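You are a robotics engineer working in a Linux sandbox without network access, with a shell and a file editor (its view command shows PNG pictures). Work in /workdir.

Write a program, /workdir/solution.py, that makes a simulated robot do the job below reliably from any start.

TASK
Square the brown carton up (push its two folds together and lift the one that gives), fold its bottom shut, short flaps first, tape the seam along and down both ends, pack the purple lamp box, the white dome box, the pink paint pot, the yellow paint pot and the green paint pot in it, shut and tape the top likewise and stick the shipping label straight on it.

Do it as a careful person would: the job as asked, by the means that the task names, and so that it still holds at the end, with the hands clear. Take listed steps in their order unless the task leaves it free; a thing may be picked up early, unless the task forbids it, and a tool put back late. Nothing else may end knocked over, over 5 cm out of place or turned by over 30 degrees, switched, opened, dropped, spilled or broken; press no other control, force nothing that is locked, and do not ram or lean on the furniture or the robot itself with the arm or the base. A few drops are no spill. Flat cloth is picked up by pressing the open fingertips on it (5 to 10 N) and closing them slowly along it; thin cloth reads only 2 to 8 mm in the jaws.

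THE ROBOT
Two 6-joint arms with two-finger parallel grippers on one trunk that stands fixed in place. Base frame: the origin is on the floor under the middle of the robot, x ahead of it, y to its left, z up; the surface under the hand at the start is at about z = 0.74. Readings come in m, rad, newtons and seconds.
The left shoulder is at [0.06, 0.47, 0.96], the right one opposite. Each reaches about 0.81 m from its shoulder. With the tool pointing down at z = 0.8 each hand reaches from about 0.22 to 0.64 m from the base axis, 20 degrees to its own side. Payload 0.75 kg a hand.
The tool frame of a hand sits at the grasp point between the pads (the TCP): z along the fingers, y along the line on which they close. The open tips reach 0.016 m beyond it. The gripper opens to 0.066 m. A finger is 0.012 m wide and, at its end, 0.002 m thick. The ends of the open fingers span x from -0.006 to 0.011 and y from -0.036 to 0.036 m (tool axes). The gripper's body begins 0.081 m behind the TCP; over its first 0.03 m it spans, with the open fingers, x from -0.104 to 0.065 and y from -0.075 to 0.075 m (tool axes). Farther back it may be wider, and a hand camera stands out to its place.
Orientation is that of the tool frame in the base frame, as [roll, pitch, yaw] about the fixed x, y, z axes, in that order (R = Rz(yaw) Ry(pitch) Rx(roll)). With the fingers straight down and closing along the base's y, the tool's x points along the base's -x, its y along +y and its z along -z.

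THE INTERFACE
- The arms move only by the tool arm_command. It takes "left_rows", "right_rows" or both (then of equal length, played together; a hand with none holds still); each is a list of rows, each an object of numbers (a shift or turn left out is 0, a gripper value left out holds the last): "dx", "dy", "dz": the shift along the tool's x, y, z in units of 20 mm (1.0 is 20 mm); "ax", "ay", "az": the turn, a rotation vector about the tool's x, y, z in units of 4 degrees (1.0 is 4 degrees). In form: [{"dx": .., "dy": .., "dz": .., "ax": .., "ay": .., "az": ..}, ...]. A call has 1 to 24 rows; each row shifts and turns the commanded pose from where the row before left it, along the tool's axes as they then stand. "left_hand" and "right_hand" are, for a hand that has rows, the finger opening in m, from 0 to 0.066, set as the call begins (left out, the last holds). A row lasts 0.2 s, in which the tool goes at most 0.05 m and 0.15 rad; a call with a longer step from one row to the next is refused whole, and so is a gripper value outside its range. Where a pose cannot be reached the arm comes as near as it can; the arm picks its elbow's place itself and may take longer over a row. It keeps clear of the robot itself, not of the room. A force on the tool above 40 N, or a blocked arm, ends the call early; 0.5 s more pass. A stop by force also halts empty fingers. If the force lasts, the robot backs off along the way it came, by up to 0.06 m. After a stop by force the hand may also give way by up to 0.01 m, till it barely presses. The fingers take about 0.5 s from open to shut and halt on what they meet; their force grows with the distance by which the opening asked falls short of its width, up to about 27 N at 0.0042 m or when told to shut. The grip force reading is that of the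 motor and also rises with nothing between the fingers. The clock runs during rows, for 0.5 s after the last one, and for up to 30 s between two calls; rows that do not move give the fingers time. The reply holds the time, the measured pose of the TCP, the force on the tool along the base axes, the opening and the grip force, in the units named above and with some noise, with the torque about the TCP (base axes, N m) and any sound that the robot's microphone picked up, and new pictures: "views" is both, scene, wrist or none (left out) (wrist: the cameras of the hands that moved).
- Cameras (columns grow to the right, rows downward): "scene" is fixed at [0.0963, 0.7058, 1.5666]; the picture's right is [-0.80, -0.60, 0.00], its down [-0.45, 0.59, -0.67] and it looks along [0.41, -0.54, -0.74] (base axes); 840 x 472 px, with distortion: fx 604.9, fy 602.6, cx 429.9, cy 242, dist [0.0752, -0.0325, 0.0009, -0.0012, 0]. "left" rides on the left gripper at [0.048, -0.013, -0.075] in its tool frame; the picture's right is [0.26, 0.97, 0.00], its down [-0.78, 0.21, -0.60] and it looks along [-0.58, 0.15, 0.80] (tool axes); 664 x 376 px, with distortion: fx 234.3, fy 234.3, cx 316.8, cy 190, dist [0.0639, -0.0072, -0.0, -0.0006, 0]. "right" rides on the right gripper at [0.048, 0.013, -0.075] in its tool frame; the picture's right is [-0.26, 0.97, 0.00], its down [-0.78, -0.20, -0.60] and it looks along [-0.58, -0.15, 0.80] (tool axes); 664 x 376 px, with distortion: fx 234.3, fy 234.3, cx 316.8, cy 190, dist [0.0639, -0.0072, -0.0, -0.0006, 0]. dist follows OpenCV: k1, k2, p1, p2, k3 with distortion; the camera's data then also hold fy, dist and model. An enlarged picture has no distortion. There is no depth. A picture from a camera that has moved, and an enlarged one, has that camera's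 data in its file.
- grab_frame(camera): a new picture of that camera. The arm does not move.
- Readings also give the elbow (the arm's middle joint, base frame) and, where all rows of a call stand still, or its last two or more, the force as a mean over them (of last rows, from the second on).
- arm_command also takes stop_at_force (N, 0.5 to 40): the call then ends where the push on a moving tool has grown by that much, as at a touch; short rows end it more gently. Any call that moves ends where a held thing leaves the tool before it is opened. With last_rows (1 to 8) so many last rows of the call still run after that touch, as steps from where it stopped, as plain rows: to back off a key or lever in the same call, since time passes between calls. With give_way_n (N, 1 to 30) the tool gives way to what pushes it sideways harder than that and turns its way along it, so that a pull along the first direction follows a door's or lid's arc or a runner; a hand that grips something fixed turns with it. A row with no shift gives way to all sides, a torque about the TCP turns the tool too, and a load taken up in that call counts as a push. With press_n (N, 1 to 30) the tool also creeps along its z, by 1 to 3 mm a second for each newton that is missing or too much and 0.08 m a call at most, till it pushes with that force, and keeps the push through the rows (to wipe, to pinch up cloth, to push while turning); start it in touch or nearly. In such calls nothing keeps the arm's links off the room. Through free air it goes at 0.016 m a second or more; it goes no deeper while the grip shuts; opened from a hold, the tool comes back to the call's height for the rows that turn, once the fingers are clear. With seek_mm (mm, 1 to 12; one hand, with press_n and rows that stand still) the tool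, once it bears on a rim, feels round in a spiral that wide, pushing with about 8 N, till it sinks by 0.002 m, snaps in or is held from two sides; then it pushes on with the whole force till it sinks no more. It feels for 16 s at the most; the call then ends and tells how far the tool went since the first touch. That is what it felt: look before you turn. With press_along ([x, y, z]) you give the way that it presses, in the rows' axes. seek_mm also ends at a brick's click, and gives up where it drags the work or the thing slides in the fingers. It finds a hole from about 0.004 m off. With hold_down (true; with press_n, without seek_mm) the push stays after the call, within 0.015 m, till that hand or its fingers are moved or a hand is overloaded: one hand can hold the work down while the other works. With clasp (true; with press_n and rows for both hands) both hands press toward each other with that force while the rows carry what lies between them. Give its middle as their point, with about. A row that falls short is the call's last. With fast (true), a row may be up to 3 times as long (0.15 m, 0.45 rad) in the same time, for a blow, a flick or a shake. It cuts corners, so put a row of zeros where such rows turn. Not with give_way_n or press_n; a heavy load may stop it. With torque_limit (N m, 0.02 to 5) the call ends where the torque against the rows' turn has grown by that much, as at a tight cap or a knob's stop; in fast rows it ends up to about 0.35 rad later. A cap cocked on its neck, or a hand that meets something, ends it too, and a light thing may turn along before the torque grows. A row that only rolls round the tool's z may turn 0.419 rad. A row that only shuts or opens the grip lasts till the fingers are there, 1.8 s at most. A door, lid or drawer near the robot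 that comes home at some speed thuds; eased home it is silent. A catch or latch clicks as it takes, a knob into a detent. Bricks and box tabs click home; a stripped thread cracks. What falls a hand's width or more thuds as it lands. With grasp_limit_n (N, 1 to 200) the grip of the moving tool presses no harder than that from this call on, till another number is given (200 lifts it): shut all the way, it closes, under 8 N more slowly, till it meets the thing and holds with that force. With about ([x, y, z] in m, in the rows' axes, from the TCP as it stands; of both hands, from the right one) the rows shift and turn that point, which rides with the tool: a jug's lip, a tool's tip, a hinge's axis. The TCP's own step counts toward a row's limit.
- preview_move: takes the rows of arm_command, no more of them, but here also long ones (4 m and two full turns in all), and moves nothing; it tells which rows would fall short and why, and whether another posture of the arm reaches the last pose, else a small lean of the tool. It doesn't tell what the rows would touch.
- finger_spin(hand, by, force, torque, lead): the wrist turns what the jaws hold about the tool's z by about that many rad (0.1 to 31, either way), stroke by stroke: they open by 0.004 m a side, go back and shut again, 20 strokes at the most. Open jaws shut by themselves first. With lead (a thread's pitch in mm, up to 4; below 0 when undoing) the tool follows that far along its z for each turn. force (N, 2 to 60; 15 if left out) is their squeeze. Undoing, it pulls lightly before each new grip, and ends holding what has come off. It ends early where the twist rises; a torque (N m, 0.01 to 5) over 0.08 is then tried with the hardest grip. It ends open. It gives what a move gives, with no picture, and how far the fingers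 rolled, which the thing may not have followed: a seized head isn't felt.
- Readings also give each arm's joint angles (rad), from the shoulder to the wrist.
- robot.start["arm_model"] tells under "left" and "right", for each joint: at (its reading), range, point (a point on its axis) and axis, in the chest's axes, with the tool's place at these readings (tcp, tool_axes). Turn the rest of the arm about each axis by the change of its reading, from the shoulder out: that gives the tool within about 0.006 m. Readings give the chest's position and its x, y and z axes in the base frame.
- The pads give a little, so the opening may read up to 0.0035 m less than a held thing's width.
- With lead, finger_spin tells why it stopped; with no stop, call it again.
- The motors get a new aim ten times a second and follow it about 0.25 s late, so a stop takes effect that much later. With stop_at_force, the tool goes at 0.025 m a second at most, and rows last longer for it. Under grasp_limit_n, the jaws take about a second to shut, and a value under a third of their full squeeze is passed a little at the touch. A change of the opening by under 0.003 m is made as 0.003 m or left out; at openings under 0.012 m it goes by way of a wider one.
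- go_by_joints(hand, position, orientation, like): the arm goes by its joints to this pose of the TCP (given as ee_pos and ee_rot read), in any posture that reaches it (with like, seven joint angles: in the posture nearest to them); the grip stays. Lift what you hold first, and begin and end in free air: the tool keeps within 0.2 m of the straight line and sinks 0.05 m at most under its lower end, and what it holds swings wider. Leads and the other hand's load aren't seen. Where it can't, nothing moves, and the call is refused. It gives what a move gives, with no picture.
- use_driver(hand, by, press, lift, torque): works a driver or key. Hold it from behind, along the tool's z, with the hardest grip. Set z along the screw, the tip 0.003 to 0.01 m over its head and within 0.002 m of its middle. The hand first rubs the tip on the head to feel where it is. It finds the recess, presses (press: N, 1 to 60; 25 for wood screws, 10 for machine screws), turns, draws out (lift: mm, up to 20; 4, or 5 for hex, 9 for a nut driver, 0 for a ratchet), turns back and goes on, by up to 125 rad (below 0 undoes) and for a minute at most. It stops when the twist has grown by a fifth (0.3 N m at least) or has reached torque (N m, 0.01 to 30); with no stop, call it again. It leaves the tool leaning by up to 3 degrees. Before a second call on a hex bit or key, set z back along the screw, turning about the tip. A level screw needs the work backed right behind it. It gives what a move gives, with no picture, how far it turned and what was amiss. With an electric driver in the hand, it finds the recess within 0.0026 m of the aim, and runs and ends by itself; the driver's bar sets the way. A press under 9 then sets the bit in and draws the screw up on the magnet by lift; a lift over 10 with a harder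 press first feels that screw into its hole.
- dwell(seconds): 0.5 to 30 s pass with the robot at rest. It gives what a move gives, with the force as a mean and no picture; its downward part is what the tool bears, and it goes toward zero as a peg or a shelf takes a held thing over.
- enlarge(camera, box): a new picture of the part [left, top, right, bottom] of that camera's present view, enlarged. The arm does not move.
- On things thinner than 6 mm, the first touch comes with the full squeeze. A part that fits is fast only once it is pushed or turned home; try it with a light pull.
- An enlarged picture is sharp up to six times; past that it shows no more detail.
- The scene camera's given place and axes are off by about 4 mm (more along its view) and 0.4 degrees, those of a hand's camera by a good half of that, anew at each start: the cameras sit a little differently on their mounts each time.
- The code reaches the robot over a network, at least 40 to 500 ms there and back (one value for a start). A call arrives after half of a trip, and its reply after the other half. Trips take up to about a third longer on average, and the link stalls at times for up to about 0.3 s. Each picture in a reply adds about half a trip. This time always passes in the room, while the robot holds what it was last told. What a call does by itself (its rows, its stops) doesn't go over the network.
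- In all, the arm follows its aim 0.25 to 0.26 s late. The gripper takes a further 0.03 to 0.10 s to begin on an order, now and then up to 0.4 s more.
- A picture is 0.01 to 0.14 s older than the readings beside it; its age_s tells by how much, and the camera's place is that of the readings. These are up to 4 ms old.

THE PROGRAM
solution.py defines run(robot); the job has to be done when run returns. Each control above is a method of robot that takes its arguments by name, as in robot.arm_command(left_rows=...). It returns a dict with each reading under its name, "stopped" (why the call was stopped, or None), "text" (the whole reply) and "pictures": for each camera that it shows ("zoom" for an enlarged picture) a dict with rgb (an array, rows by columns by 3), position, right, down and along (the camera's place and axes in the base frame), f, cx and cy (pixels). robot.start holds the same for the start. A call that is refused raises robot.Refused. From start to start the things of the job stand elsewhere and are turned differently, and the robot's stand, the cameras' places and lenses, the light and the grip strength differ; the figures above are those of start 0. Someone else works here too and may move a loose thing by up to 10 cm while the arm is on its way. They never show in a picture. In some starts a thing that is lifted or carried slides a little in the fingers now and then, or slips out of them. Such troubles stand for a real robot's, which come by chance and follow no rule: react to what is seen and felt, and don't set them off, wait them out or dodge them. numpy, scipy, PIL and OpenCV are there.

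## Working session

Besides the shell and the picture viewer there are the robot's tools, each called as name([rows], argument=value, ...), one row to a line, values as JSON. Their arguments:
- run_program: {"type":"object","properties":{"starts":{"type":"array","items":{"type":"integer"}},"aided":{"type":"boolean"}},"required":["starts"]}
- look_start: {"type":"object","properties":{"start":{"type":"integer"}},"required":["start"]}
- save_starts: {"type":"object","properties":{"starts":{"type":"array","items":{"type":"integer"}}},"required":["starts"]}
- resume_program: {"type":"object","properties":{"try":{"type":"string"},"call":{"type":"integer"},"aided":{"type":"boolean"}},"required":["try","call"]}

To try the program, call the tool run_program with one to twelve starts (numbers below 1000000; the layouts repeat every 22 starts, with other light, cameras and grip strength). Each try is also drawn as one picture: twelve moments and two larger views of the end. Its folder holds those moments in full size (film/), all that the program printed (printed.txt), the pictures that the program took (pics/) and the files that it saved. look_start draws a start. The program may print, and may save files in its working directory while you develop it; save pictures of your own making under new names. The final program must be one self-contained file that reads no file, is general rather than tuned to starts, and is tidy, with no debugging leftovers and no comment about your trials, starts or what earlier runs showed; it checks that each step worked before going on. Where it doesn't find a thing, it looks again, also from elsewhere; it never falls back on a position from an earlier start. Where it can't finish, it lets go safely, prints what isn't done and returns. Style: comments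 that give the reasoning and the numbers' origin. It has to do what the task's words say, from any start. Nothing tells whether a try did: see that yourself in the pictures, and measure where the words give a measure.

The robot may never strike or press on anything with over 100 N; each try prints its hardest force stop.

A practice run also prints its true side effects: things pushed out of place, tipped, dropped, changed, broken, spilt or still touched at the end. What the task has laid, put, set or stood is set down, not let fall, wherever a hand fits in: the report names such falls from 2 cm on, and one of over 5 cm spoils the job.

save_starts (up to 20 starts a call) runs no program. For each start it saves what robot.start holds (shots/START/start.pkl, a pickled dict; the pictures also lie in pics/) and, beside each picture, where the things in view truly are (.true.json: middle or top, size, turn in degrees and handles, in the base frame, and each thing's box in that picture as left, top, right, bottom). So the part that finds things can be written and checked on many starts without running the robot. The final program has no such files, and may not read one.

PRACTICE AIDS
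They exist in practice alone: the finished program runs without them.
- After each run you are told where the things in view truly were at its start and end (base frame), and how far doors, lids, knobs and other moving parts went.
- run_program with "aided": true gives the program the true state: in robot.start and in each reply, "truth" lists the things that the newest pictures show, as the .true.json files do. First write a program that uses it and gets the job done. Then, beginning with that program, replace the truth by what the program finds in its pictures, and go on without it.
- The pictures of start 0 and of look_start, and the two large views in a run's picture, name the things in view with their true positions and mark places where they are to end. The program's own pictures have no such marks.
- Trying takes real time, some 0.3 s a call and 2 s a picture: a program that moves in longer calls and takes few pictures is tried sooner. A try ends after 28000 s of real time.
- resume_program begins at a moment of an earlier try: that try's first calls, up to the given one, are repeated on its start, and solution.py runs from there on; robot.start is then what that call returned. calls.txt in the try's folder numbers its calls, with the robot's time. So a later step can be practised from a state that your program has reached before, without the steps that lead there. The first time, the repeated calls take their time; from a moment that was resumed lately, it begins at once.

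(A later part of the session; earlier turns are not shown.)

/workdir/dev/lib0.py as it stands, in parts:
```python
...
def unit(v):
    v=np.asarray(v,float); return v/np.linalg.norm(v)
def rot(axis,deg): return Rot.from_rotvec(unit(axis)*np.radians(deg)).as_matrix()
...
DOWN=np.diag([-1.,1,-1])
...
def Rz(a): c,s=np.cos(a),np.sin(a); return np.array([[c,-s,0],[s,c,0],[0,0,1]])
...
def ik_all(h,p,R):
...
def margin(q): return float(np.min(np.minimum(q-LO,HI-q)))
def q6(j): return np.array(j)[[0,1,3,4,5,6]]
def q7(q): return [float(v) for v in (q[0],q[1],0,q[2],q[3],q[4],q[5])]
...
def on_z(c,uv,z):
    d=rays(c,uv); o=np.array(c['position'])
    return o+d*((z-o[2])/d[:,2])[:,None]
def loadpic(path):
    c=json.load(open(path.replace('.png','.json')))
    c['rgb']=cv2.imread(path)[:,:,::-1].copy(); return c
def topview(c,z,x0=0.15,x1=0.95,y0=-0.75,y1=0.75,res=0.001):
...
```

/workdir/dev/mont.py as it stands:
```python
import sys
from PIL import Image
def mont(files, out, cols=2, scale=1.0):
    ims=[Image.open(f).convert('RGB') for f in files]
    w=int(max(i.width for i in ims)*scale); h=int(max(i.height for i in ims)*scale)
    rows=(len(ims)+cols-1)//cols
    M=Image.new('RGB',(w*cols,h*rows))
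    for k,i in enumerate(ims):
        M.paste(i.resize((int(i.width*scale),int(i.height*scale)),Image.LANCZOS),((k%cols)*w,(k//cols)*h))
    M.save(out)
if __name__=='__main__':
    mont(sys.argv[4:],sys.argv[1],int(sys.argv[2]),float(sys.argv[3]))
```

```bash
cd /workdir; cat > dev/mot.py <<'E'
from lib0 import *
def rpy(R): return [float(v) for v in Rot.from_matrix(R).as_euler('xyz')]
def pose(r,h): return np.array(r[h+'_ee_pos']),Rot.from_euler('xyz',r[h+'_ee_rot']).as_matrix()
def rv(R): return Rot.from_matrix(R).as_rotvec()
def interp(a,b,t):
    return a[0]+(b[0]-a[0])*t, a[1]@Rot.from_rotvec(rv(a[1].T@b[1])*t).as_matrix()
def frame(z,y):
    z=unit(z); y=np.asarray(y,float); y=unit(y-z*(y@z)); return np.c_[np.cross(y,z),y,z]
def framex(z,x):
    z=unit(z); x=np.asarray(x,float); x=unit(x-z*(x@z)); return np.c_[x,np.cross(z,x),z]
class Bot:
    def __init__(s,robot):
        s.r=robot; s.last=robot.start; s.cmd={}; s.T={}
        if 'left_ee_pos' not in s.last: s.last=robot.dwell(seconds=0.5)
        for h in ('left','right'): s.cmd[h]=pose(s.last,h)
        s.take(robot.start)
    def take(s,r):
        if 'left_ee_pos' in r: s.last=r
        for t in r.get('truth') or []: s.T[t['name']]=t
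        return r
    def at(s,h): return pose(s.last,h)
    def q(s,h): return q6(s.last[h+'_joint angles'])
    def F(s,h): return np.array(s.last[h+'_force'])
    def rep(s,tag=''):
        o=f"[{tag}] t={s.last['clock']} stop={s.last['stopped']}"
        for h in ('left','right'):
            p,R=s.at(h); c=s.cmd[h]
            o+=f"\n   {h[0]} p={p} e={np.round((p-c[0])*1000,1)} a={np.round(np.degrees(rv(R@c[1].T)),1)} F={s.F(h)} w={s.last[h+'_width']} g={s.last[h+'_finger_force']} q={np.round(s.q(h),2)}"
        extra=[l for l in s.last['text'].split('\n') if not l.startswith(('left_','right_','clock','chest','left joints','right joints'))]
        print(o,extra or '')
    def rows(s,h,poses):
        p0,R0=s.cmd[h]; out=[]
        for p,R in poses:
            d=R0.T@(p-p0)/0.02; a=rv(R0.T@R)/np.radians(4)
            out.append(dict(zip(('dx','dy','dz','ax','ay','az'),map(float,np.r_[d,a])))); p0,R0=p,R
        return out
    def play(s,left=None,right=None,lw=None,rw=None,**kw):
        P={h:v for h,v in (('left',left),('right',right)) if v is not None}
        n=len(next(iter(P.values())))
        views=kw.pop('views',None)
        for i in range(0,n,24):
            a=dict(kw)
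            for h in P: a[h+'_rows']=s.rows(h,P[h][i:i+24])
            if lw is not None: a['left_hand']=float(lw)
            if rw is not None: a['right_hand']=float(rw)
            if views and i+24>=n: a['views']=views
            r=s.take(s.r.arm_command(**a))
            for h in P: s.cmd[h]=P[h][i:i+24][-1]
            if r['stopped']:
                print('STOPPED',r['stopped'])
                for h in P: s.cmd[h]=s.at(h)
                break
        return r
    def go(s,left=None,right=None,step=0.03,turn=7,hold=0,lw=None,rw=None,**kw):
        """left/right: pose or list of poses (equal counts); straight lines between."""
        W={}
        for h,v,w in (('left',left,lw),('right',right,rw)):
            if v is not None: W[h]=[v] if isinstance(v,tuple) else list(v)
        m=max([len(v) for v in W.values()]+[1])
        for h,w in (('left',lw),('right',rw)):
            if w is not None and h not in W: W[h]=[s.cmd[h]]*m
        cur={h:s.cmd[h] for h in W}; P={h:[] for h in W}
        for k in range(m):
            tg={}
            for h in W:
                p,R=W[h][min(k,len(W[h])-1)]
                tg[h]=(cur[h][0] if p is None else np.array(p,float), cur[h][1] if R is None else R)
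            n=max(1,int(np.ceil(max(max(np.linalg.norm(tg[h][0]-cur[h][0])/step,np.degrees(np.linalg.norm(rv(cur[h][1].T@tg[h][1])))/turn) for h in W)-1e-9)))
            for h in W:
                P[h]+=[interp(cur[h],tg[h],(i+1)/n) for i in range(n)]; cur[h]=tg[h]
        for h in W: P[h]+=[cur[h]]*hold
        return s.play(lw=lw,rw=rw,**P,**kw)
    def jump(s,h,p,R,like=None):
        kw={} if like is None else {'like':q7(like)}
        r=s.take(s.r.go_by_joints(hand=h,position=[float(v) for v in p],orientation=rpy(R),**kw)); s.cmd[h]=(np.array(p,float),R); return r
    def pic(s,cam='scene'):
        r=s.take(s.r.grab_frame(camera=cam)); return r['pictures'][cam]
    def zoom(s,cam,box):
        r=s.take(s.r.enlarge(camera=cam,box=[int(v) for v in box])); return r['pictures']['zoom']
E
cat > solution.py <<'E'
import sys; sys.path.insert(0,'/workdir/dev')
from mot import *
def run(robot):
    b=Bot(robot)
    R1=rot(Y,-60)@DOWN
    b.jump('right',[0.45,-0.25,1.2],R1); b.rep('jump')
    for i in range(2):
        b.go(right=(None,None)); b.rep('zero')
    b.go(right=([0.45,-0.2,1.2],rot(Z,10)@rot(Y,-85)@DOWN),rw=0.066); b.rep('up')
    b.pic('right'); b.zoom('right',[230,60,520,300])
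    b.go(right=([0.45,-0.1,1.0],rot(Z,10)@rot(Y,-40)@DOWN)); b.rep('card')
    b.pic('right'); 
    b.go(right=([0.45,-0.33,0.95],rot(Y,-0)@DOWN)); b.rep('gun')
    b.pic('right')
    b.go(right=([0.60,-0.33,0.85],rot(Y,-0)@DOWN)); b.rep('gun')
    b.pic('right'); b.zoom('right',[230,60,480,250])
    b.go(right=([0.62,-0.26,0.83],rot(Z,-60)@DOWN)); b.rep('gun')
    b.pic('right'); 
    b.go(left=([0.45,0.34,0.85],rot(Y,-30)@DOWN)); b.rep('lab')
    b.pic('left'); 
    print(b.T.get('red tape gun'))
E
```

```text
(no output)
```

run_program(starts=[11], aided=true)

```text
start 11: the program ran to its end; ended at 21 s after 17 calls; force stops 0; side effects: none; picture: runs/004_start11/film.png
truly, at the start (base frame, m): brown carton middle [0.48, 0.085, 0.742], turned -90.0 degrees; purple lamp box middle [0.445, -0.481, 0.756], turned 147.0 degrees; brown carton inside top [0.435, 0.085, 0.828], turned -90.0 degrees; white dome box middle [0.313, -0.424, 0.76], turned 169.0 degrees; pink paint pot middle [0.404, 0.252, 0.76], turned 4.0 degrees; yellow paint pot middle [0.43, 0.347, 0.76], turned -136.0 degrees; green paint pot middle [0.457, 0.494, 0.76], turned -67.0 degrees; shipping label middle [0.555, 0.34, 0.815], turned -90.0 degrees; brown carton back bottom flap middle [0.386, -0.085, 0.752], turned to 0.0 degrees (shut 90.0, open 0.0); brown carton left bottom flap middle [0.39, 0.12, 0.749], turned to 0.0 degrees (shut 90.0, open 0.0); label feeder middle [0.581, 0.34, 0.777], turned -90.0 degrees; brown carton right bottom flap middle [0.39, -0.12, 0.745], turned to -0.0 degrees (shut 90.0, open 0.0); brown carton left wall middle [0.48, 0.12, 0.749], turned to 2.0 degrees (shut 90.0, open 0.0); brown carton front bottom flap middle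 [0.386, 0.085, 0.742], turned to 0.0 degrees (shut 90.0, open 0.0); brown carton back wall middle [0.48, -0.085, 0.752], turned to 178.0 degrees (shut 90.0, open 0.0); brown carton right wall middle [0.48, -0.12, 0.745], turned to 2.0 degrees (shut 90.0, open 0.0)
truly, at the end (base frame, m): brown carton middle [0.48, 0.085, 0.742], turned -90.0 degrees; purple lamp box middle [0.445, -0.481, 0.756], turned 147.0 degrees; brown carton inside top [0.435, 0.085, 0.828], turned -90.0 degrees; white dome box middle [0.313, -0.424, 0.76], turned 169.0 degrees; pink paint pot middle [0.404, 0.252, 0.76], turned 4.0 degrees; yellow paint pot middle [0.43, 0.347, 0.76], turned -136.0 degrees; green paint pot middle [0.457, 0.494, 0.76], turned -67.0 degrees; shipping label middle [0.555, 0.34, 0.815], turned -90.0 degrees; red tape gun middle [0.559, -0.336, 0.769], turned 10.0 degrees; label feeder middle [0.581, 0.34, 0.777], turned -90.0 degrees; brown carton right top flap middle [0.57, -0.12, 0.745], turned to -0.0 degrees (shut 90.0, open 0.0); brown carton back top flap middle [0.574, -0.085, 0.752], turned to 0.0 degrees (shut 90.0, open 0.0); brown carton back wall middle [0.48, -0.085, 0.752], turned to 178.0 degrees (shut 90.0, open 0.0); brown carton left wall middle [0.48, 0.12, 0.749], turned to 2.0 degrees (shut 90.0, open 0.0); brown carton left bottom flap middle [0.39, 0.12, 0.749], turned to 0.0 degrees (shut 90.0, open 0.0); brown carton left top flap middle [0.57, 0.12, 0.749], turned to 0.0 degrees (shut 90.0, open 0.0)
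truly, parts that move: brown carton back bottom flap turns from 90 (shut) to 0 (open) degrees: 0 at the start, 0 to 0 on the way, 0 at the end; brown carton left bottom flap turns from 90 (shut) to 0 (open) degrees: 0 at the start, 0 to 0 on the way, 0 at the end; brown carton right bottom flap turns from 90 (shut) to 0 (open) degrees: -0 at the start, -0 to -0 on the way, -0 at the end; brown carton left wall turns from 90 (shut) to 0 (open) degrees: 2 at the start, 2 to 2 on the way, 2 at the end; brown carton front bottom flap turns from 90 (shut) to 0 (open) degrees: 0 at the start, 0 to 0 on the way, 0 at the end; brown carton back wall turns from 90 (shut) to 0 (open) degrees: 178 at the start, 178 to 178 on the way, 178 at the end; brown carton right wall turns from 90 (shut) to 0 (open) degrees: 2 at the start, 2 to 2 on the way, 2 at the end; brown carton left top flap turns from 90 (shut) to 0 (open) degrees: 0 at the start, 0 to 0 on the way, 0 at the end
1.67 -0.    1.5   0.52]
   r p=[ 0.454  -0.2438  1.1843] e=[  4.    6.2 -15.7] a=[-1.2  1.7 -0. ] F=[3.3 4.2 3.4] w=0.0661 g=0.1 q=[ 0.79 -0.13  1.62 -0.82  1.    1.01] 
[zero] t=3.8 stop=None
   l p=[0.3647 0.2964 1.037 ] e=[0.2 0.1 0.2] a=[0. 0. 0.] F=[-0.1  0.2  0.5] w=0.0661 g=0.1 q=[ 0.52 -0.02  1.67 -0.    1.5   0.52]
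   r p=[ 0.4539 -0.244   1.1842] e=[  3.9   6.  -15.8] a=[-1.2  1.7 -0. ] F=[2.6 4.2 2.6] w=0.0661 g=0.0 q=[ 0.79 -0.13  1.62 -0.82  1.    1.01] 
[up] t=5.3 stop=None
   l p=[0.3648 0.2964 1.0371] e=[0.3 0.1 0.3] a=[0. 0. 0.] F=[ 0.2  0.5 -0.7] w=0.0661 g=0.0 q=[ 0.52 -0.02  1.67 -0.    1.5   0.52]
   r p=[ 0.4534 -0.1992  1.1913] e=[ 3.4  0.8 -8.7] a=[-0.4  1.2 -0.5] F=[2.1 2.4 2. ] w=0.0661 g=0.0 q=[ 0.88 -0.15  1.9  -1.6   0.71  1.71] 
[card] t=8.6 stop=None
   l p=[0.3648 0.2963 1.0371] e=[0.3 0.  0.3] a=[-0.  -0.1  0. ] F=[-0.8 -0.1 -1. ] w=0.0661 g=0.0 q=[ 0.52 -0.02  1.67 -0.    1.5   0.52]
   r p=[ 0.4468 -0.1026  0.9926] e=[-3.2 -2.6 -7.4] a=[-0.6  0.4  0.2] F=[-4.6 -3.7 -1.5] w=0.0661 g=0.1 q=[ 0.92  0.3   1.55 -0.62  0.85  1.05] 
[gun] t=11.4 stop=None
   l p=[0.3649 0.2963 1.0372] e=[0.4 0.  0.4] a=[-0.  -0.1  0. ] F=[-1.4  0.6  0. ] w=0.0661 g=0.1 q=[ 0.52 -0.02  1.67 -0.    1.5   0.52]
   r p=[ 0.4468 -0.3292  0.9445] e=[-3.2  0.8 -5.5] a=[-0.6  0.4  0.1] F=[-5.7 -1.8 -0.8] w=0.0661 g=0.0 q=[ 0.35  0.24  1.65 -0.01  1.26  0.35] 
[gun] t=14.0 stop=None
   l p=[0.3649 0.2962 1.0372] e=[ 0.4 -0.1  0.4] a=[-0.  -0.1  0. ] F=[-0.1 -0.4 -0.7] w=0.0661 g=0.1 q=[ 0.52 -0.02  1.67 -0.    1.5   0.52]
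   r p=[ 0.5945 -0.3305  0.8428] e=[-5.5 -0.5 -7.2] a=[-0.5  0.9 -0. ] F=[-8.8 -2.8  0. ] w=0.0661 g=0.0 q=[ 0.26  0.85  0.96 -0.    1.35  0.26] 
[gun] t=17.4 stop=None
   l p=[0.3649 0.2962 1.0372] e=[ 0.4 -0.1  0.4] a=[-0.  -0.1  0. ] F=[-0.9  0.5 -0.2] w=0.0661 g=0.1 q=[ 0.52 -0.02  1.67 -0.    1.5   0.52]
   r p=[ 0.6159 -0.2629  0.8213] e=[-4.1 -2.9 -8.7] a=[-0.6  1.3  0.1] F=[-10.4  -4.3   0.3] w=0.0661 g=0.0 q=[ 0.36  1.15  0.45 -0.    1.57  1.4 ] 
[lab] t=20.3 stop=None
   l p=[0.4531 0.3376 0.8564] e=[ 3.1 -2.4  6.4] a=[-0.6 -0.4  0.3] F=[ 1.5 -0.8  1.1] w=0.0661 g=0.1 q=[ 0.42  0.18  2.2  -0.65  0.34  1.  ]
   r p=[ 0.6161 -0.2622  0.8217] e=[-3.9 -2.2 -8.3] a=[-0.5  1.2 -0. ] F=[-9.4 -3.4  0.5] w=0.0661 g=0.1 q=[ 0.36  1.15  0.44 -0.    1.57  1.4 ] 
{'name': 'red tape gun', 'centre': [0.559, -0.336, 0.769], 'size': [0.307, 0.125, 0.058], 'yaw': 10.0, 'tilt': 0, 'foot_top_z': [0.74, 0.798], 'handles': [[0.47, -0.369, 0.769]]}
```

```bash
cd /workdir; ls runs/004_start11/pics/*.png; python3 dev/mont.py v/m1.png 2 1.2 $(ls runs/004_start11/pics/0{0[1-9],1}*.png)
```

```text
runs/004_start11/pics/000_left.png
runs/004_start11/pics/000_right.png
runs/004_start11/pics/000_scene.png
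runs/004_start11/pics/006_right.png
runs/004_start11/pics/007_zoom.png
runs/004_start11/pics/009_right.png
runs/004_start11/pics/012_right.png
runs/004_start11/pics/014_right.png
runs/004_start11/pics/015_zoom.png
runs/004_start11/pics/018_right.png
runs/004_start11/pics/020_left.png
```

View /workdir/v/m1.png

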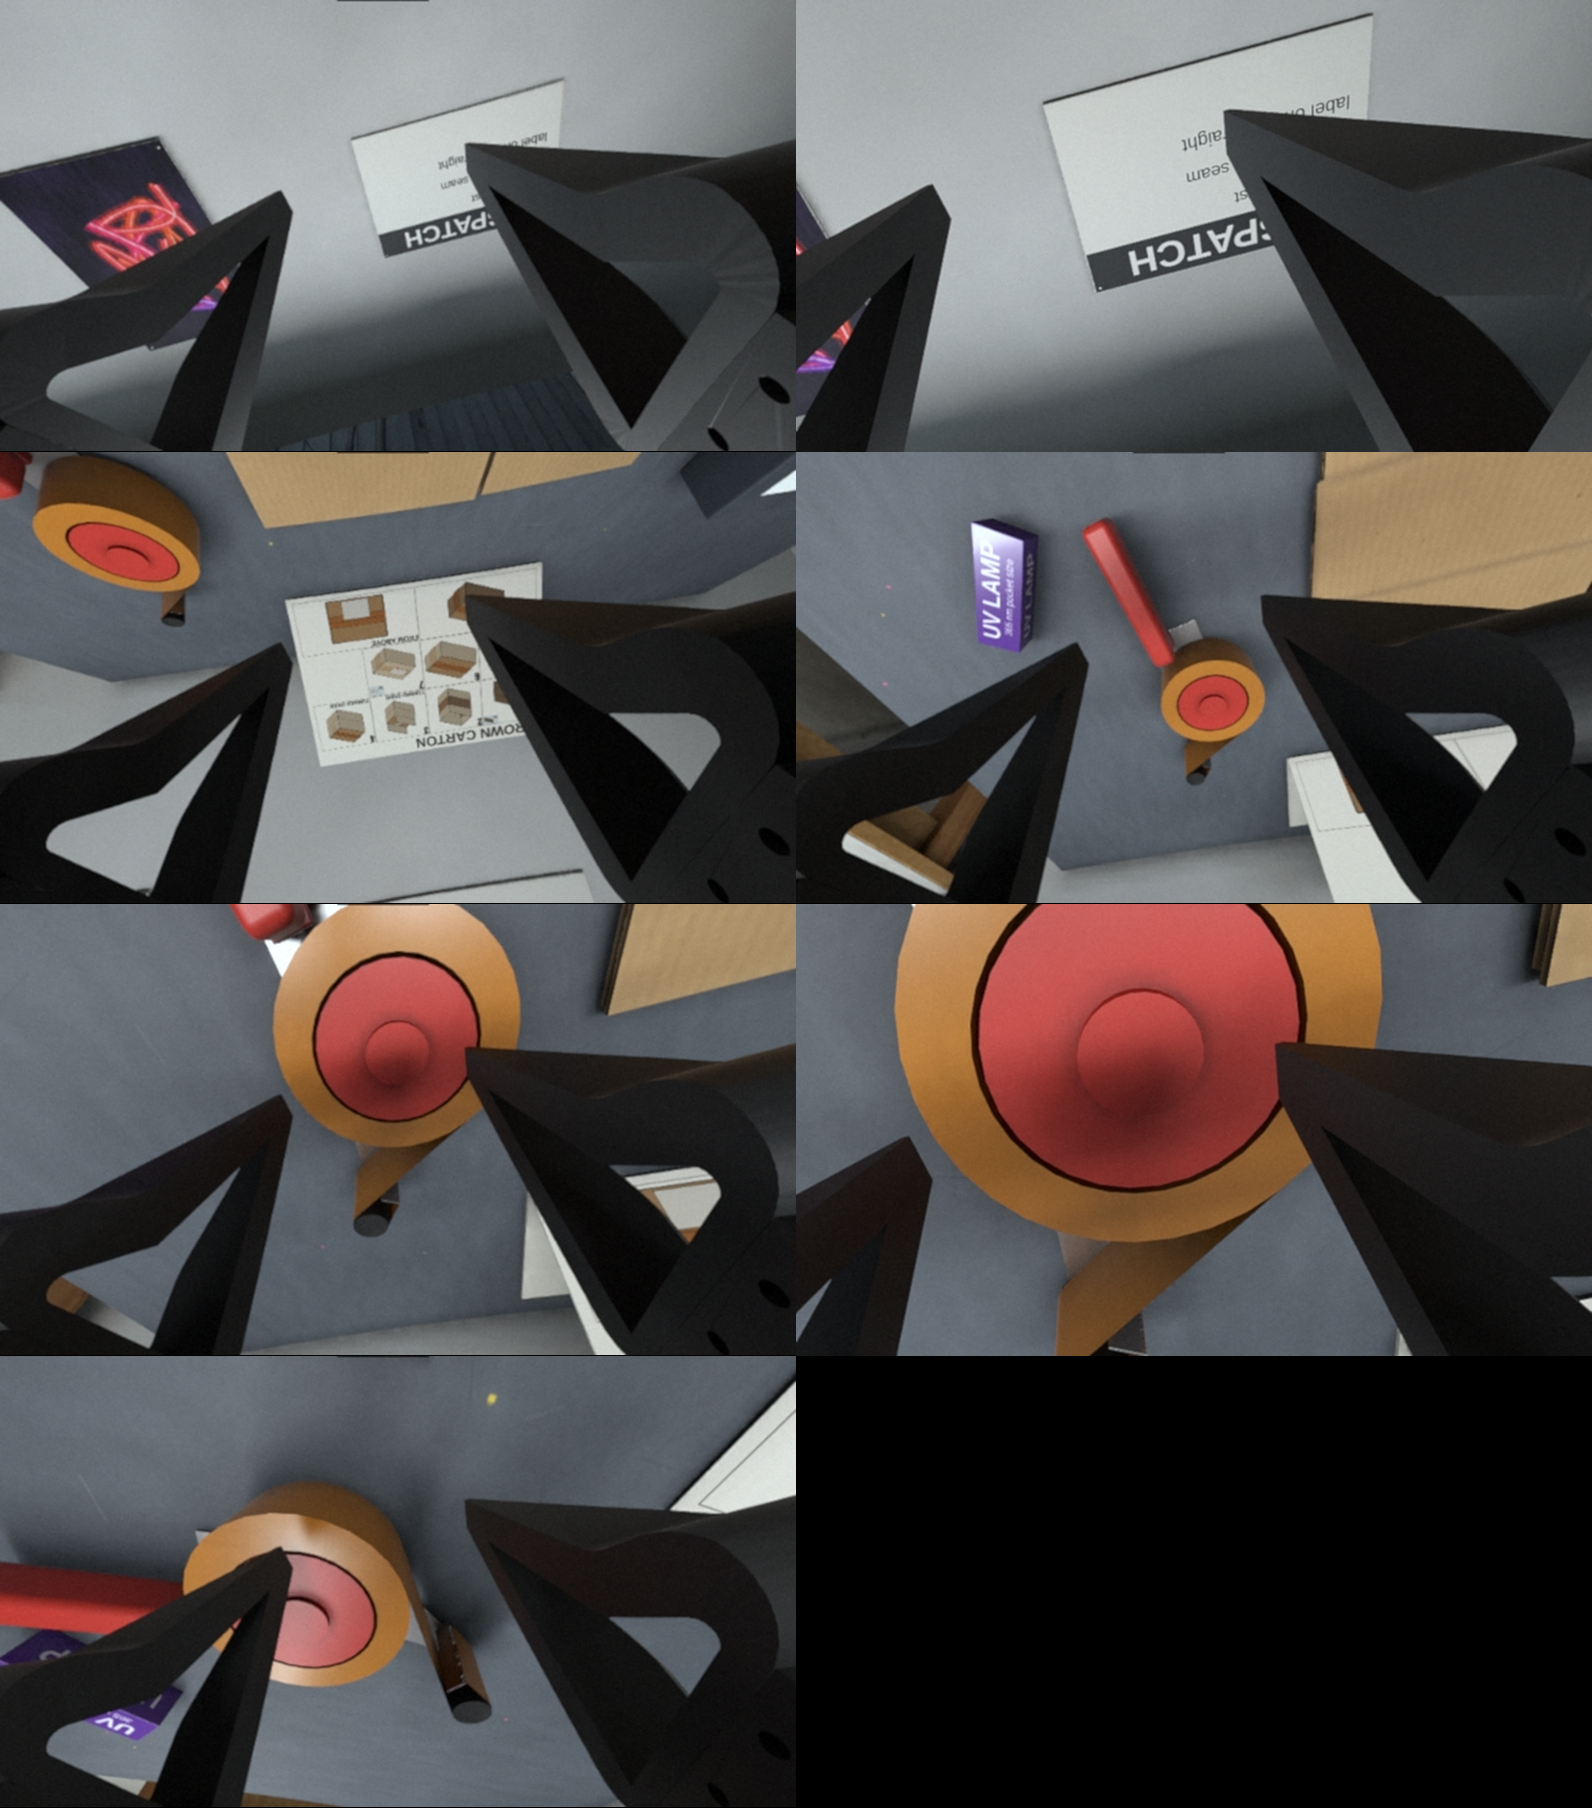

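```bash
cd /workdir/dev; python3 - <<'E'
from lib0 import *
c=loadpic('../runs/002_start11/pics/003_zoom.png')
G=Rz(np.radians(10)); g0=np.array([0.559,-0.336,0.769])
def show(n,uv,z):
    P=on_z(c,uv,z); print(n,z,((P-g0)@G*1000).round(1))
show('hub top',[[428,158]],0.798)
show('roll top rim',[[323,152],[530,178],[410,79],[440,252]],0.794)
show('core rim',[[356,155],[501,172]],0.794)
show('roller top',[[656,161],[633,159],[680,164]],0.794)
show('roller bottom',[[636,222]],0.744)
show('blade top',[[606,135]],0.794)
show('plate',[[284,254],[345,335],[556,242],[625,225],[320,234]],0.741)
show('handle top',[[141,365],[160,392],[352,249],[372,275]],0.781)
im=topview(c,0.794,0.38,0.76,-0.45,-0.22,0.0004)
cv2.imwrite('../v/m1.png',np.hstack([im,topview(c,0.741,0.38,0.76,-0.45,-0.22,0.0004)])[:,:,::-1])
E
```

```text
hub top 0.798 [[38.8 11.6 29. ]]
roll top rim 0.794 [[ -5.   43.5  25. ]
 [ 79.7 -22.6  25. ]
 [ 64.3  58.4  25. ]
 [ 11.2 -34.1  25. ]]
core rim 0.794 [[  9.1  33.5  25. ]
 [ 68.9 -12.3  25. ]]
roller top 0.794 [[144.3 -47.1  25. ]
 [134.6 -40.2  25. ]
 [153.9 -54.7  25. ]]
roller bottom 0.744 [[141.9 -53.7 -25. ]]
blade top 0.794 [[132.5 -21.8  25. ]]
plate 0.741 [[-35.2  25.6 -28. ]
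 [-35.2 -29.1 -28. ]
 [ 97.4 -40.8 -28. ]
 [137.3 -51.2 -28. ]
 [-11.   26.1 -28. ]]
handle top 0.781 [[-149.4   -6.8   12. ]
 [-149.   -23.3   12. ]
 [ -20.4   -5.7   12. ]
 [ -20.6  -22.8   12. ]]
```

View /workdir/v/m1.png

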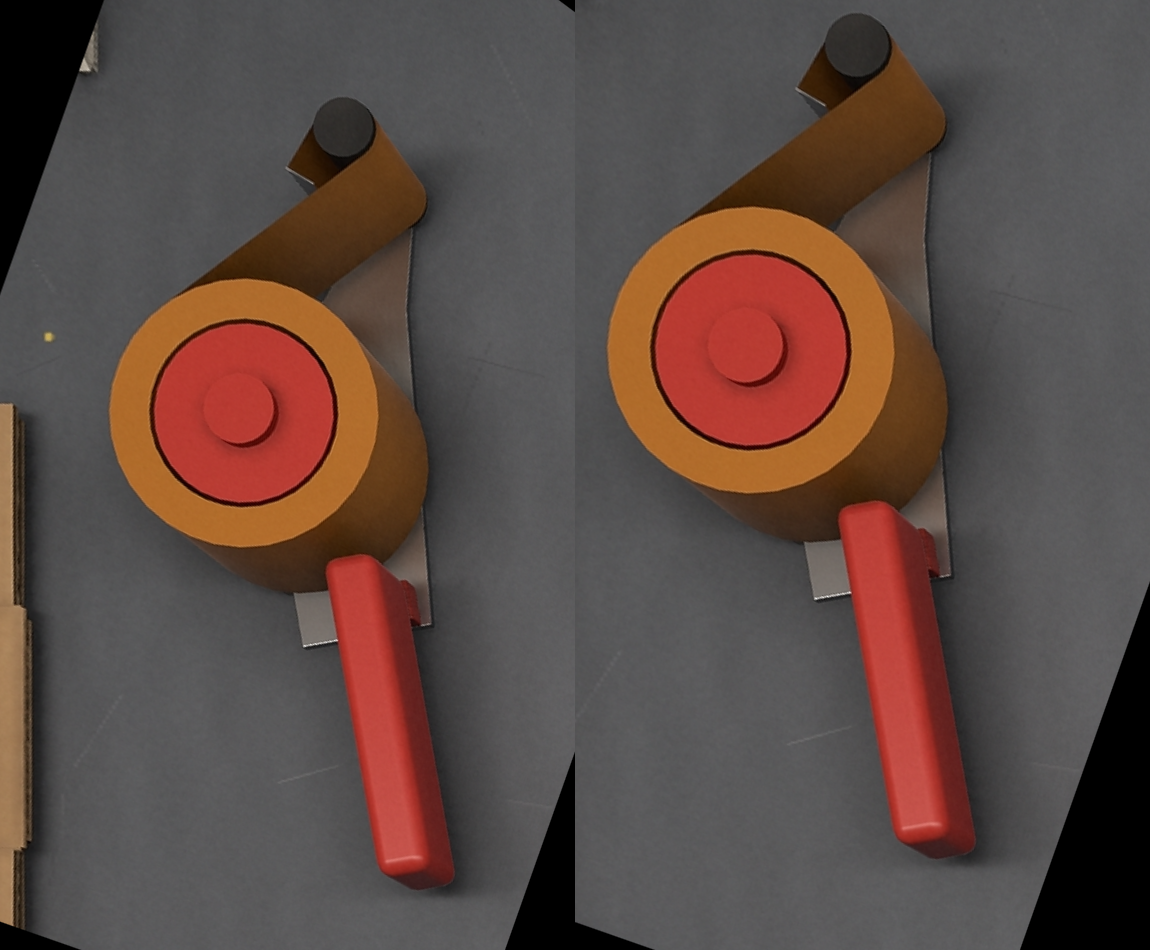

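```bash
cd /workdir; cat >> dev/mot.py <<'E'
    def car(s,tag=''):
        T=s.T; o=f'   CARTON {tag}:'
        t=T.get('brown carton')
        if t: o+=f" c={t['centre']} yaw={t['yaw']} tilt={t['tilt']} sz={t['size']}"
        for n,t in sorted(T.items()):
            if 'now' in t: o+=f" {''.join(w[0] for w in n.split()[2:]).replace('bb','Bb').replace('bt','Bt')}={t['now']}"
        print(o)
E
cat > solution.py <<'E'
import sys; sys.path.insert(0,'/workdir/dev')
from mot import *
def run(robot):
    b=Bot(robot); b.car()
    x=0.48
    RL=frame([0,-0.2,-1],[1,0,0]); RR=frame([0,0.3,-1],[-1,0,0])
    print(RL,RR)
    b.go(left=([x,0.225,0.85],RL),right=([x,-0.235,0.85],RR),lw=0.05,rw=0.05); b.rep('above')
    b.go(left=([x,0.225,0.775],RL),right=([x,-0.235,0.775],RR),step=0.02); b.rep('low')
    for z in (0.765,0.755,0.748):
        b.go(left=([x,0.225,z],RL),right=([x,-0.235,z],RR),step=0.005); b.rep('low')
    b.zoom('scene',[330,100,560,320])
    b.go(left=([x,0.212,0.755],RL),right=([x,-0.205,0.757],RR),step=0.005); b.rep('in'); b.car()
    for a in (5,12,20,35,50,70,90):
        r=0.17; t=np.radians(a)
        p=[x,-0.035-r*np.cos(t)-0.0,0.757+r*np.sin(t)]
        b.go(right=(p,RR),step=0.01); b.rep(f'a{a}'); b.car()
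        if a in (20,50,90): b.zoom('scene',[330,60,560,320]); b.car()
E
```

```text
(no output)
```

run_program(starts=[11], aided=true)

```text
start 11: the program ran to its end; ended at 24 s after 17 calls; force stops 0; side effects: parcel is still touched; picture: runs/005_start11/film.png
truly, at the start (base frame, m): brown carton middle [0.48, 0.085, 0.742], turned -90.0 degrees; purple lamp box middle [0.445, -0.481, 0.756], turned 147.0 degrees; brown carton inside top [0.435, 0.085, 0.828], turned -90.0 degrees; white dome box middle [0.313, -0.424, 0.76], turned 169.0 degrees; pink paint pot middle [0.404, 0.252, 0.76], turned 4.0 degrees; yellow paint pot middle [0.43, 0.347, 0.76], turned -136.0 degrees; green paint pot middle [0.457, 0.494, 0.76], turned -67.0 degrees; shipping label middle [0.555, 0.34, 0.815], turned -90.0 degrees; brown carton back bottom flap middle [0.386, -0.085, 0.752], turned to 0.0 degrees (shut 90.0, open 0.0); brown carton left bottom flap middle [0.39, 0.12, 0.749], turned to 0.0 degrees (shut 90.0, open 0.0); label feeder middle [0.581, 0.34, 0.777], turned -90.0 degrees; brown carton right bottom flap middle [0.39, -0.12, 0.745], turned to -0.0 degrees (shut 90.0, open 0.0); brown carton left wall middle [0.48, 0.12, 0.749], turned to 2.0 degrees (shut 90.0, open 0.0); brown carton front bottom flap middle [0.386, 0.085, 0.742], turned to 0.0 degrees (shut 90.0, open 0.0); brown carton back wall middle [0.48, -0.085, 0.752], turned to 178.0 degrees (shut 90.0, open 0.0); brown carton right wall middle [0.48, -0.12, 0.745], turned to 2.0 degrees (shut 90.0, open 0.0)
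truly, at the end (base frame, m): brown carton middle [0.477, 0.084, 0.742], turned -88.0 degrees; purple lamp box middle [0.445, -0.481, 0.756], turned 147.0 degrees; brown carton inside top [0.432, 0.083, 0.828], turned -88.0 degrees; white dome box middle [0.313, -0.424, 0.76], turned 169.0 degrees; pink paint pot middle [0.404, 0.252, 0.76], turned 4.0 degrees; yellow paint pot middle [0.43, 0.347, 0.76], turned -136.0 degrees; green paint pot middle [0.457, 0.494, 0.76], turned -67.0 degrees; shipping label middle [0.555, 0.34, 0.815], turned -90.0 degrees; brown carton left wall middle [0.476, 0.119, 0.749], turned to 2.0 degrees (shut 90.0, open 0.0); brown carton left top flap middle [0.566, 0.122, 0.749], turned to 0.0 degrees (shut 90.0, open 0.0); brown carton left bottom flap middle [0.386, 0.116, 0.749], turned to 0.0 degrees (shut 90.0, open 0.0); brown carton front top flap middle [0.571, 0.087, 0.742], turned to 0.0 degrees (shut 90.0, open 0.0); brown carton front bottom flap middle [0.383, 0.081, 0.742], turned to 0.0 degrees (shut 90.0, open 0.0); label feeder middle [0.581, 0.34, 0.777], turned -90.0 degrees; brown carton back wall middle [0.482, -0.086, 0.752], turned to 178.0 degrees (shut 90.0, open 0.0); brown carton right wall middle [0.484, -0.121, 0.745], turned to 2.0 degrees (shut 90.0, open 0.0)
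truly, parts that move: brown carton back bottom flap turns from 90 (shut) to 0 (open) degrees: 0 at the start, 0 to 0 on the way, 0 at the end; brown carton left bottom flap turns from 90 (shut) to 0 (open) degrees: 0 at the start, 0 to 0 on the way, 0 at the end; brown carton right bottom flap turns from 90 (shut) to 0 (open) degrees: -0 at the start, -0 to -0 on the way, -0 at the end; brown carton left wall turns from 90 (shut) to 0 (open) degrees: 2 at the start, 2 to 2 on the way, 2 at the end; brown carton front bottom flap turns from 90 (shut) to 0 (open) degrees: 0 at the start, 0 to 0 on the way, 0 at the end; brown carton back wall turns from 90 (shut) to 0 (open) degrees: 178 at the start, 178 to 178 on the way, 178 at the end; brown carton right wall turns from 90 (shut) to 0 (open) degrees: 2 at the start, 2 to 2 on the way, 2 at the end; brown carton left top flap turns from 90 (shut) to 0 (open) degrees: 0 at the start, 0 to 0 on the way, 0 at the end
35  0.88 -1.31] 
   CARTON : c=[0.477, 0.086, 0.742] yaw=-88.0 tilt=0 sz=[0.24, 0.101, 0.004] Bbf=0.0 bw=178.0 fbf=0.0 ftf=0.0 lbf=0.0 ltf=0.0 lw=2.0 rbf=-0.0 rtf=-0.0 rw=2.0
   CARTON : c=[0.477, 0.085, 0.742] yaw=-88.0 tilt=0 sz=[0.24, 0.101, 0.004] Bbf=0.0 bw=178.0 fbf=0.0 ftf=0.0 lbf=0.0 ltf=0.0 lw=2.0 rbf=-0.0 rtf=-0.0 rw=2.0
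[a35] t=17.5 stop=None
   l p=[0.4811 0.2134 0.7585] e=[1.1 1.4 3.5] a=[ 0.1 -0.1  0.2] F=[-4.5  2.3  1.3] w=0.05 g=0.1 q=[ 0.48  0.72  1.54  0.24  0.8  -1.25]
   r p=[ 0.475  -0.1768  0.8357] e=[ -5.   -2.5 -18.8] a=[-0.5  2.2 -0.2] F=[-0.4 -2.3 -2.8] w=0.05 g=0.0 q=[ 0.51  0.61  1.46  0.32  0.99 -1.22] 
   CARTON : c=[0.477, 0.085, 0.742] yaw=-88.0 tilt=0 sz=[0.24, 0.101, 0.004] Bbf=0.0 bw=178.0 fbf=0.0 ftf=0.0 lbf=0.0 ltf=0.0 lw=2.0 rbf=-0.0 rtf=-0.0 rw=2.0
[a50] t=19.2 stop=None
   l p=[0.4813 0.2133 0.7585] e=[1.3 1.3 3.5] a=[ 0.  -0.1  0.2] F=[-4.4  2.6  2.2] w=0.05 g=0.0 q=[ 0.48  0.72  1.54  0.24  0.8  -1.25]
   r p=[ 0.4761 -0.1458  0.8719] e=[ -3.9  -1.5 -15.3] a=[-0.5  1.9 -0.1] F=[-0.6 -0.7 -3. ] w=0.05 g=0.1 q=[ 0.56  0.61  1.33  0.29  1.09 -1.12] 
   CARTON : c=[0.477, 0.085, 0.742] yaw=-88.0 tilt=0 sz=[0.24, 0.101, 0.004] Bbf=0.0 bw=178.0 fbf=0.0 ftf=0.0 lbf=0.0 ltf=0.0 lw=2.0 rbf=-0.0 rtf=-0.0 rw=2.0
   CARTON : c=[0.477, 0.085, 0.742] yaw=-88.0 tilt=0 sz=[0.24, 0.101, 0.004] Bbf=0.0 bw=178.0 fbf=0.0 ftf=0.0 lbf=0.0 ltf=0.0 lw=2.0 rbf=-0.0 rtf=-0.0 rw=2.0
[a70] t=21.7 stop=None
   l p=[0.4815 0.2131 0.7585] e=[1.5 1.1 3.5] a=[ 0.  -0.1  0.2] F=[-3.4  2.4  1.3] w=0.05 g=0.0 q=[ 0.48  0.72  1.54  0.24  0.8  -1.25]
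   r p=[ 0.4787 -0.0949  0.9201] e=[-1.3 -1.8  3.4] a=[ 0.5  0.2 -0.1] F=[-7.  -5.3 -0.8] w=0.05 g=0.1 q=[ 0.65  0.65  1.09  0.26  1.23 -0.99] 
   CARTON : c=[0.477, 0.085, 0.742] yaw=-88.0 tilt=0 sz=[0.24, 0.101, 0.004] Bbf=0.0 bw=178.0 fbf=0.0 ftf=0.0 lbf=0.0 ltf=0.0 lw=2.0 rbf=-0.0 rtf=-0.0 rw=2.0
[a90] t=23.6 stop=None
   l p=[0.4816 0.2128 0.7587] e=[1.6 0.8 3.7] a=[ 0.  -0.1  0.2] F=[-2.8  0.5  2.5] w=0.05 g=0.1 q=[ 0.48  0.72  1.54  0.24  0.8  -1.25]
   r p=[ 0.4808 -0.0347  0.9303] e=[0.8 0.3 3.3] a=[ 0.4  0.3 -0.1] F=[-8.  -8.8 -2.5] w=0.05 g=0.0 q=[ 0.73  0.85  0.69  0.23  1.4  -0.86] 
   CARTON : c=[0.477, 0.084, 0.742] yaw=-88.0 tilt=0 sz=[0.24, 0.101, 0.004] Bbf=0.0 bw=178.0 fbf=0.0 ftf=0.0 lbf=0.0 ltf=0.0 lw=2.0 rbf=-0.0 rtf=-0.0 rw=2.0
   CARTON : c=[0.477, 0.084, 0.742] yaw=-88.0 tilt=0 sz=[0.24, 0.101, 0.004] Bbf=0.0 bw=178.0 fbf=0.0 ftf=0.0 lbf=0.0 ltf=0.0 lw=2.0 rbf=-0.0 rtf=-0.0 rw=2.0
```

```bash
cd /workdir; head -c 3000 runs/005_start11/printed.txt | cut -c1-130 | tail -n +7;  python3 dev/mont.py v/m1.png 2 0.9 $(ls runs/005_start11/pics/*zoom.png | head -2)
```

```text
[above] t=3.5 stop=None
   l p=[0.477  0.2249 0.8505] e=[-3.  -0.1  0.5] a=[0.3 0.3 0.4] F=[-5.4  2.8  0.1] w=0.05 g=0.0 q=[ 0.46  0.53  1.54  0.21  1.   
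   r p=[ 0.477  -0.2343  0.8523] e=[-3.   0.7  2.3] a=[ 0.3  0.2 -0.1] F=[-5.6 -2.   0.2] w=0.05 g=0.0 q=[ 0.4   0.5   1.61  0.34 
[low] t=5.1 stop=None
   l p=[0.4827 0.2222 0.7814] e=[ 2.7 -2.8  6.4] a=[-0.1 -0.6  0.2] F=[ 2.8 -0.3  1.7] w=0.05 g=0.1 q=[ 0.46  0.66  1.56  0.23  0.
   r p=[ 0.482  -0.232   0.7828] e=[2.  3.  7.8] a=[ 0.8 -0.3  0. ] F=[2.5 0.9 1.5] w=0.05 g=0.0 q=[ 0.4   0.64  1.63  0.4   0.79 
[low] t=6.3 stop=None
   l p=[0.4829 0.2222 0.771 ] e=[ 2.9 -2.8  6. ] a=[-0.1 -0.6  0.2] F=[ 1.1 -0.8  2.2] w=0.05 g=0.1 q=[ 0.46  0.69  1.56  0.24  0.
   r p=[ 0.4812 -0.2321  0.7709] e=[1.2 2.9 5.9] a=[ 0.8  0.  -0. ] F=[1.1 0.4 1.7] w=0.05 g=0.0 q=[ 0.4   0.66  1.63  0.41  0.77 
[low] t=7.5 stop=None
   l p=[0.4828 0.2229 0.7605] e=[ 2.8 -2.1  5.5] a=[ 0.  -0.5  0.1] F=[ 0.4 -1.2  2. ] w=0.05 g=0.0 q=[ 0.46  0.71  1.56  0.24  0.
   r p=[ 0.4812 -0.2324  0.7612] e=[1.2 2.6 6.2] a=[ 0.8 -0.1 -0. ] F=[1.7 0.  2.2] w=0.05 g=0.1 q=[ 0.4   0.68  1.63  0.42  0.75 
[low] t=8.7 stop=None
   l p=[0.4834 0.223  0.7586] e=[ 3.4 -2.  10.6] a=[-0.2 -0.6  0.1] F=[-3.3  2.8 10.4] w=0.0508 g=1.7 q=[ 0.46  0.71  1.56  0.25  
   r p=[ 0.4809 -0.2324  0.7553] e=[0.9 2.6 7.3] a=[ 0.8 -0.  -0.2] F=[-2.6 -2.5  7.2] w=0.0493 g=0.1 q=[ 0.4   0.7   1.63  0.42  
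[in] t=11.3 stop=None
   l p=[0.4823 0.2177 0.7585] e=[2.3 5.7 3.5] a=[ 0.3 -0.4  0.1] F=[-6.5  5.5  3.6] w=0.05 g=0.0 q=[ 0.47  0.72  1.55  0.23  0.8  
   r p=[ 0.4799 -0.2071  0.7591] e=[-0.1 -2.1  2.1] a=[ 0.5  0.1 -0.2] F=[-6.5 -5.8  1.8] w=0.05 g=0.0 q=[ 0.45  0.71  1.58  0.4  
   CARTON : c=[0.479, 0.089, 0.742] yaw=-90.0 tilt=0 sz=[0.24, 0.101, 0.004] Bbf=0.0 bw=178.0 fbf=0.0 ftf=0.0 lbf=0.0 ltf=0.0 lw=2
[a5] t=12.5 stop=None
   l p=[0.4823 0.2167 0.7585] e=[2.3 4.7 3.5] a=[ 0.3 -0.4  0.1] F=[-5.1  5.2  3.8] w=0.05 g=0.0 q=[ 0.47  0.72  1.55  0.23  0.8  
   r p=[ 0.4744 -0.2081  0.7589] e=[ -5.6  -3.7 -12.9] a=[-0.2  1.6 -0.1] F=[-2.4 -3.  -1.9] w=0.05 g=0.0 q=[ 0.46  0.71  1.58  0.
   CARTON : c=[0.479, 0.088, 0.742] yaw=-89.0 tilt=0 sz=[0.24, 0.101, 0.004] Bbf=0.0 bw=178.0 fbf=0.0 ftf=0.0 lbf=0.0 ltf=0.0 lw=2
[a12] t=13.9 stop=None
   l p=[0.4813 0.2144 0.7586] e=[1.3 2.4 3.6] a=[ 0.2 -0.3  0.1] F=[-4.5  3.2  2.2] w=0.05 g=0.0 q=[ 0.48  0.72  1.54  0.24  0.8  
   r p=[ 0.4713 -0.2039  0.7743] e=[ -8.7  -2.6 -18. ] a=[-0.4  2.3 -0.1] F=[-0.8  0.1 -2.9] w=0.05 g=0.1 q
```

View /workdir/v/m1.png

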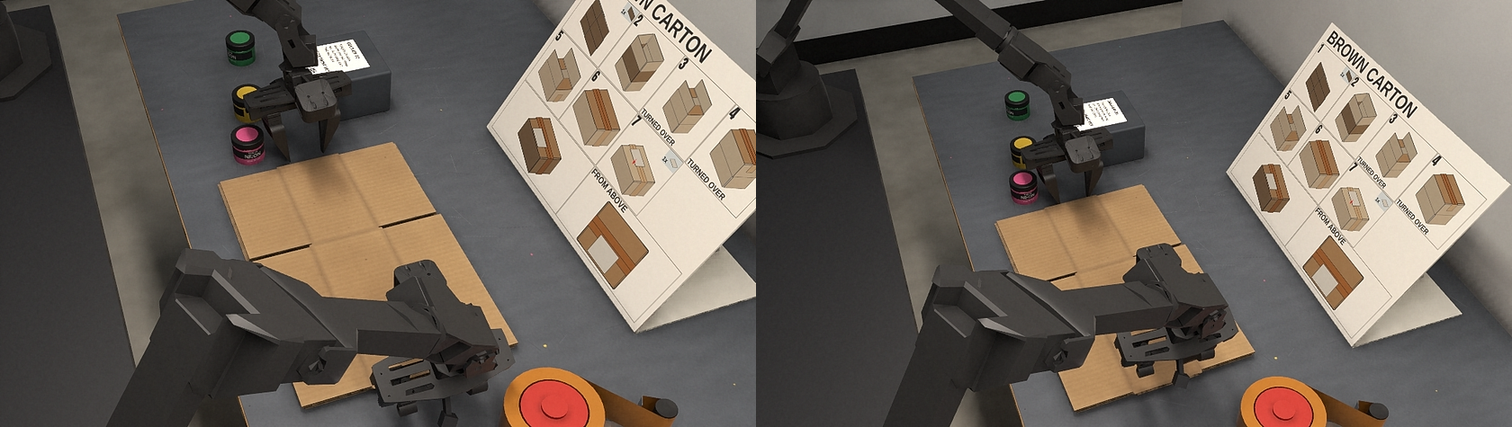

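```bash
cd /workdir; cat >> dev/mot.py <<'E'
import builtins, os, pickle
def log(*a):
    with open('log.txt','a') as f: builtins.print(*a,file=f)
print=log
def best_ik(h,p,R,qref):
    S=ik_all(h,np.array(p,float),R)
    if not S: return None
    return min(S,key=lambda q:np.abs(q-qref).sum())
E
cat > solution.py <<'E'
import sys; sys.path.insert(0,'/workdir/dev')
from mot import *
def run(robot):
    b=Bot(robot); rng=np.random.default_rng(1)
    ins=b.T['brown carton inside']; yaw=np.radians(ins['yaw']+90); C=np.array(ins['top'])+Rz(yaw)@[0.045,-0.085,0]; C[2]=0.75
    D=[]
    for h,s in (('left',1),('right',-1)):
        o='right' if s>0 else 'left'
        b.go(**{o:([0.35,-s*0.55,1.05],DOWN)})
        n=0
        while n<16:
            p=np.array([rng.uniform(0.28,0.55),s*rng.uniform(-0.0,0.42),rng.uniform(0.88,1.12)])
            d=unit(C-p)
            R=framex(d,-X+rng.normal(size=3)*0.7)@rot(Y,22)
            q=best_ik(h,p,R,b.q(h))
            if q is None or margin(q)<0.2 or q[4]<0.25 or R[2,2]>-0.3: continue
            ok=True; qq=b.q(h)
            for t in np.linspace(0,1,12):
                q2=best_ik(h,*interp(b.cmd[h],(p,R),t),qq)
                if q2 is None or margin(q2)<0.1 or abs(q2-qq).max()>0.6 or q2[4]<0.2: ok=False;break
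                qq=q2
            if not ok: continue
            n+=1; q0=b.q(h); prev=b.cmd[h]
            r=b.go(**{h:(p,R)},hold=1,views='wrist')
            D.append(dict(h=h,cmd=(p,R),prev=prev,q0=q0,q=b.q(h),read=b.at(h),F=b.F(h),pic=r['pictures'][h],T=dict(b.T)))
    D.append(dict(h='scene',pic=b.pic('scene')))
    pickle.dump(D,open('data.pkl','wb'))
E
```

```text
(no output)
```

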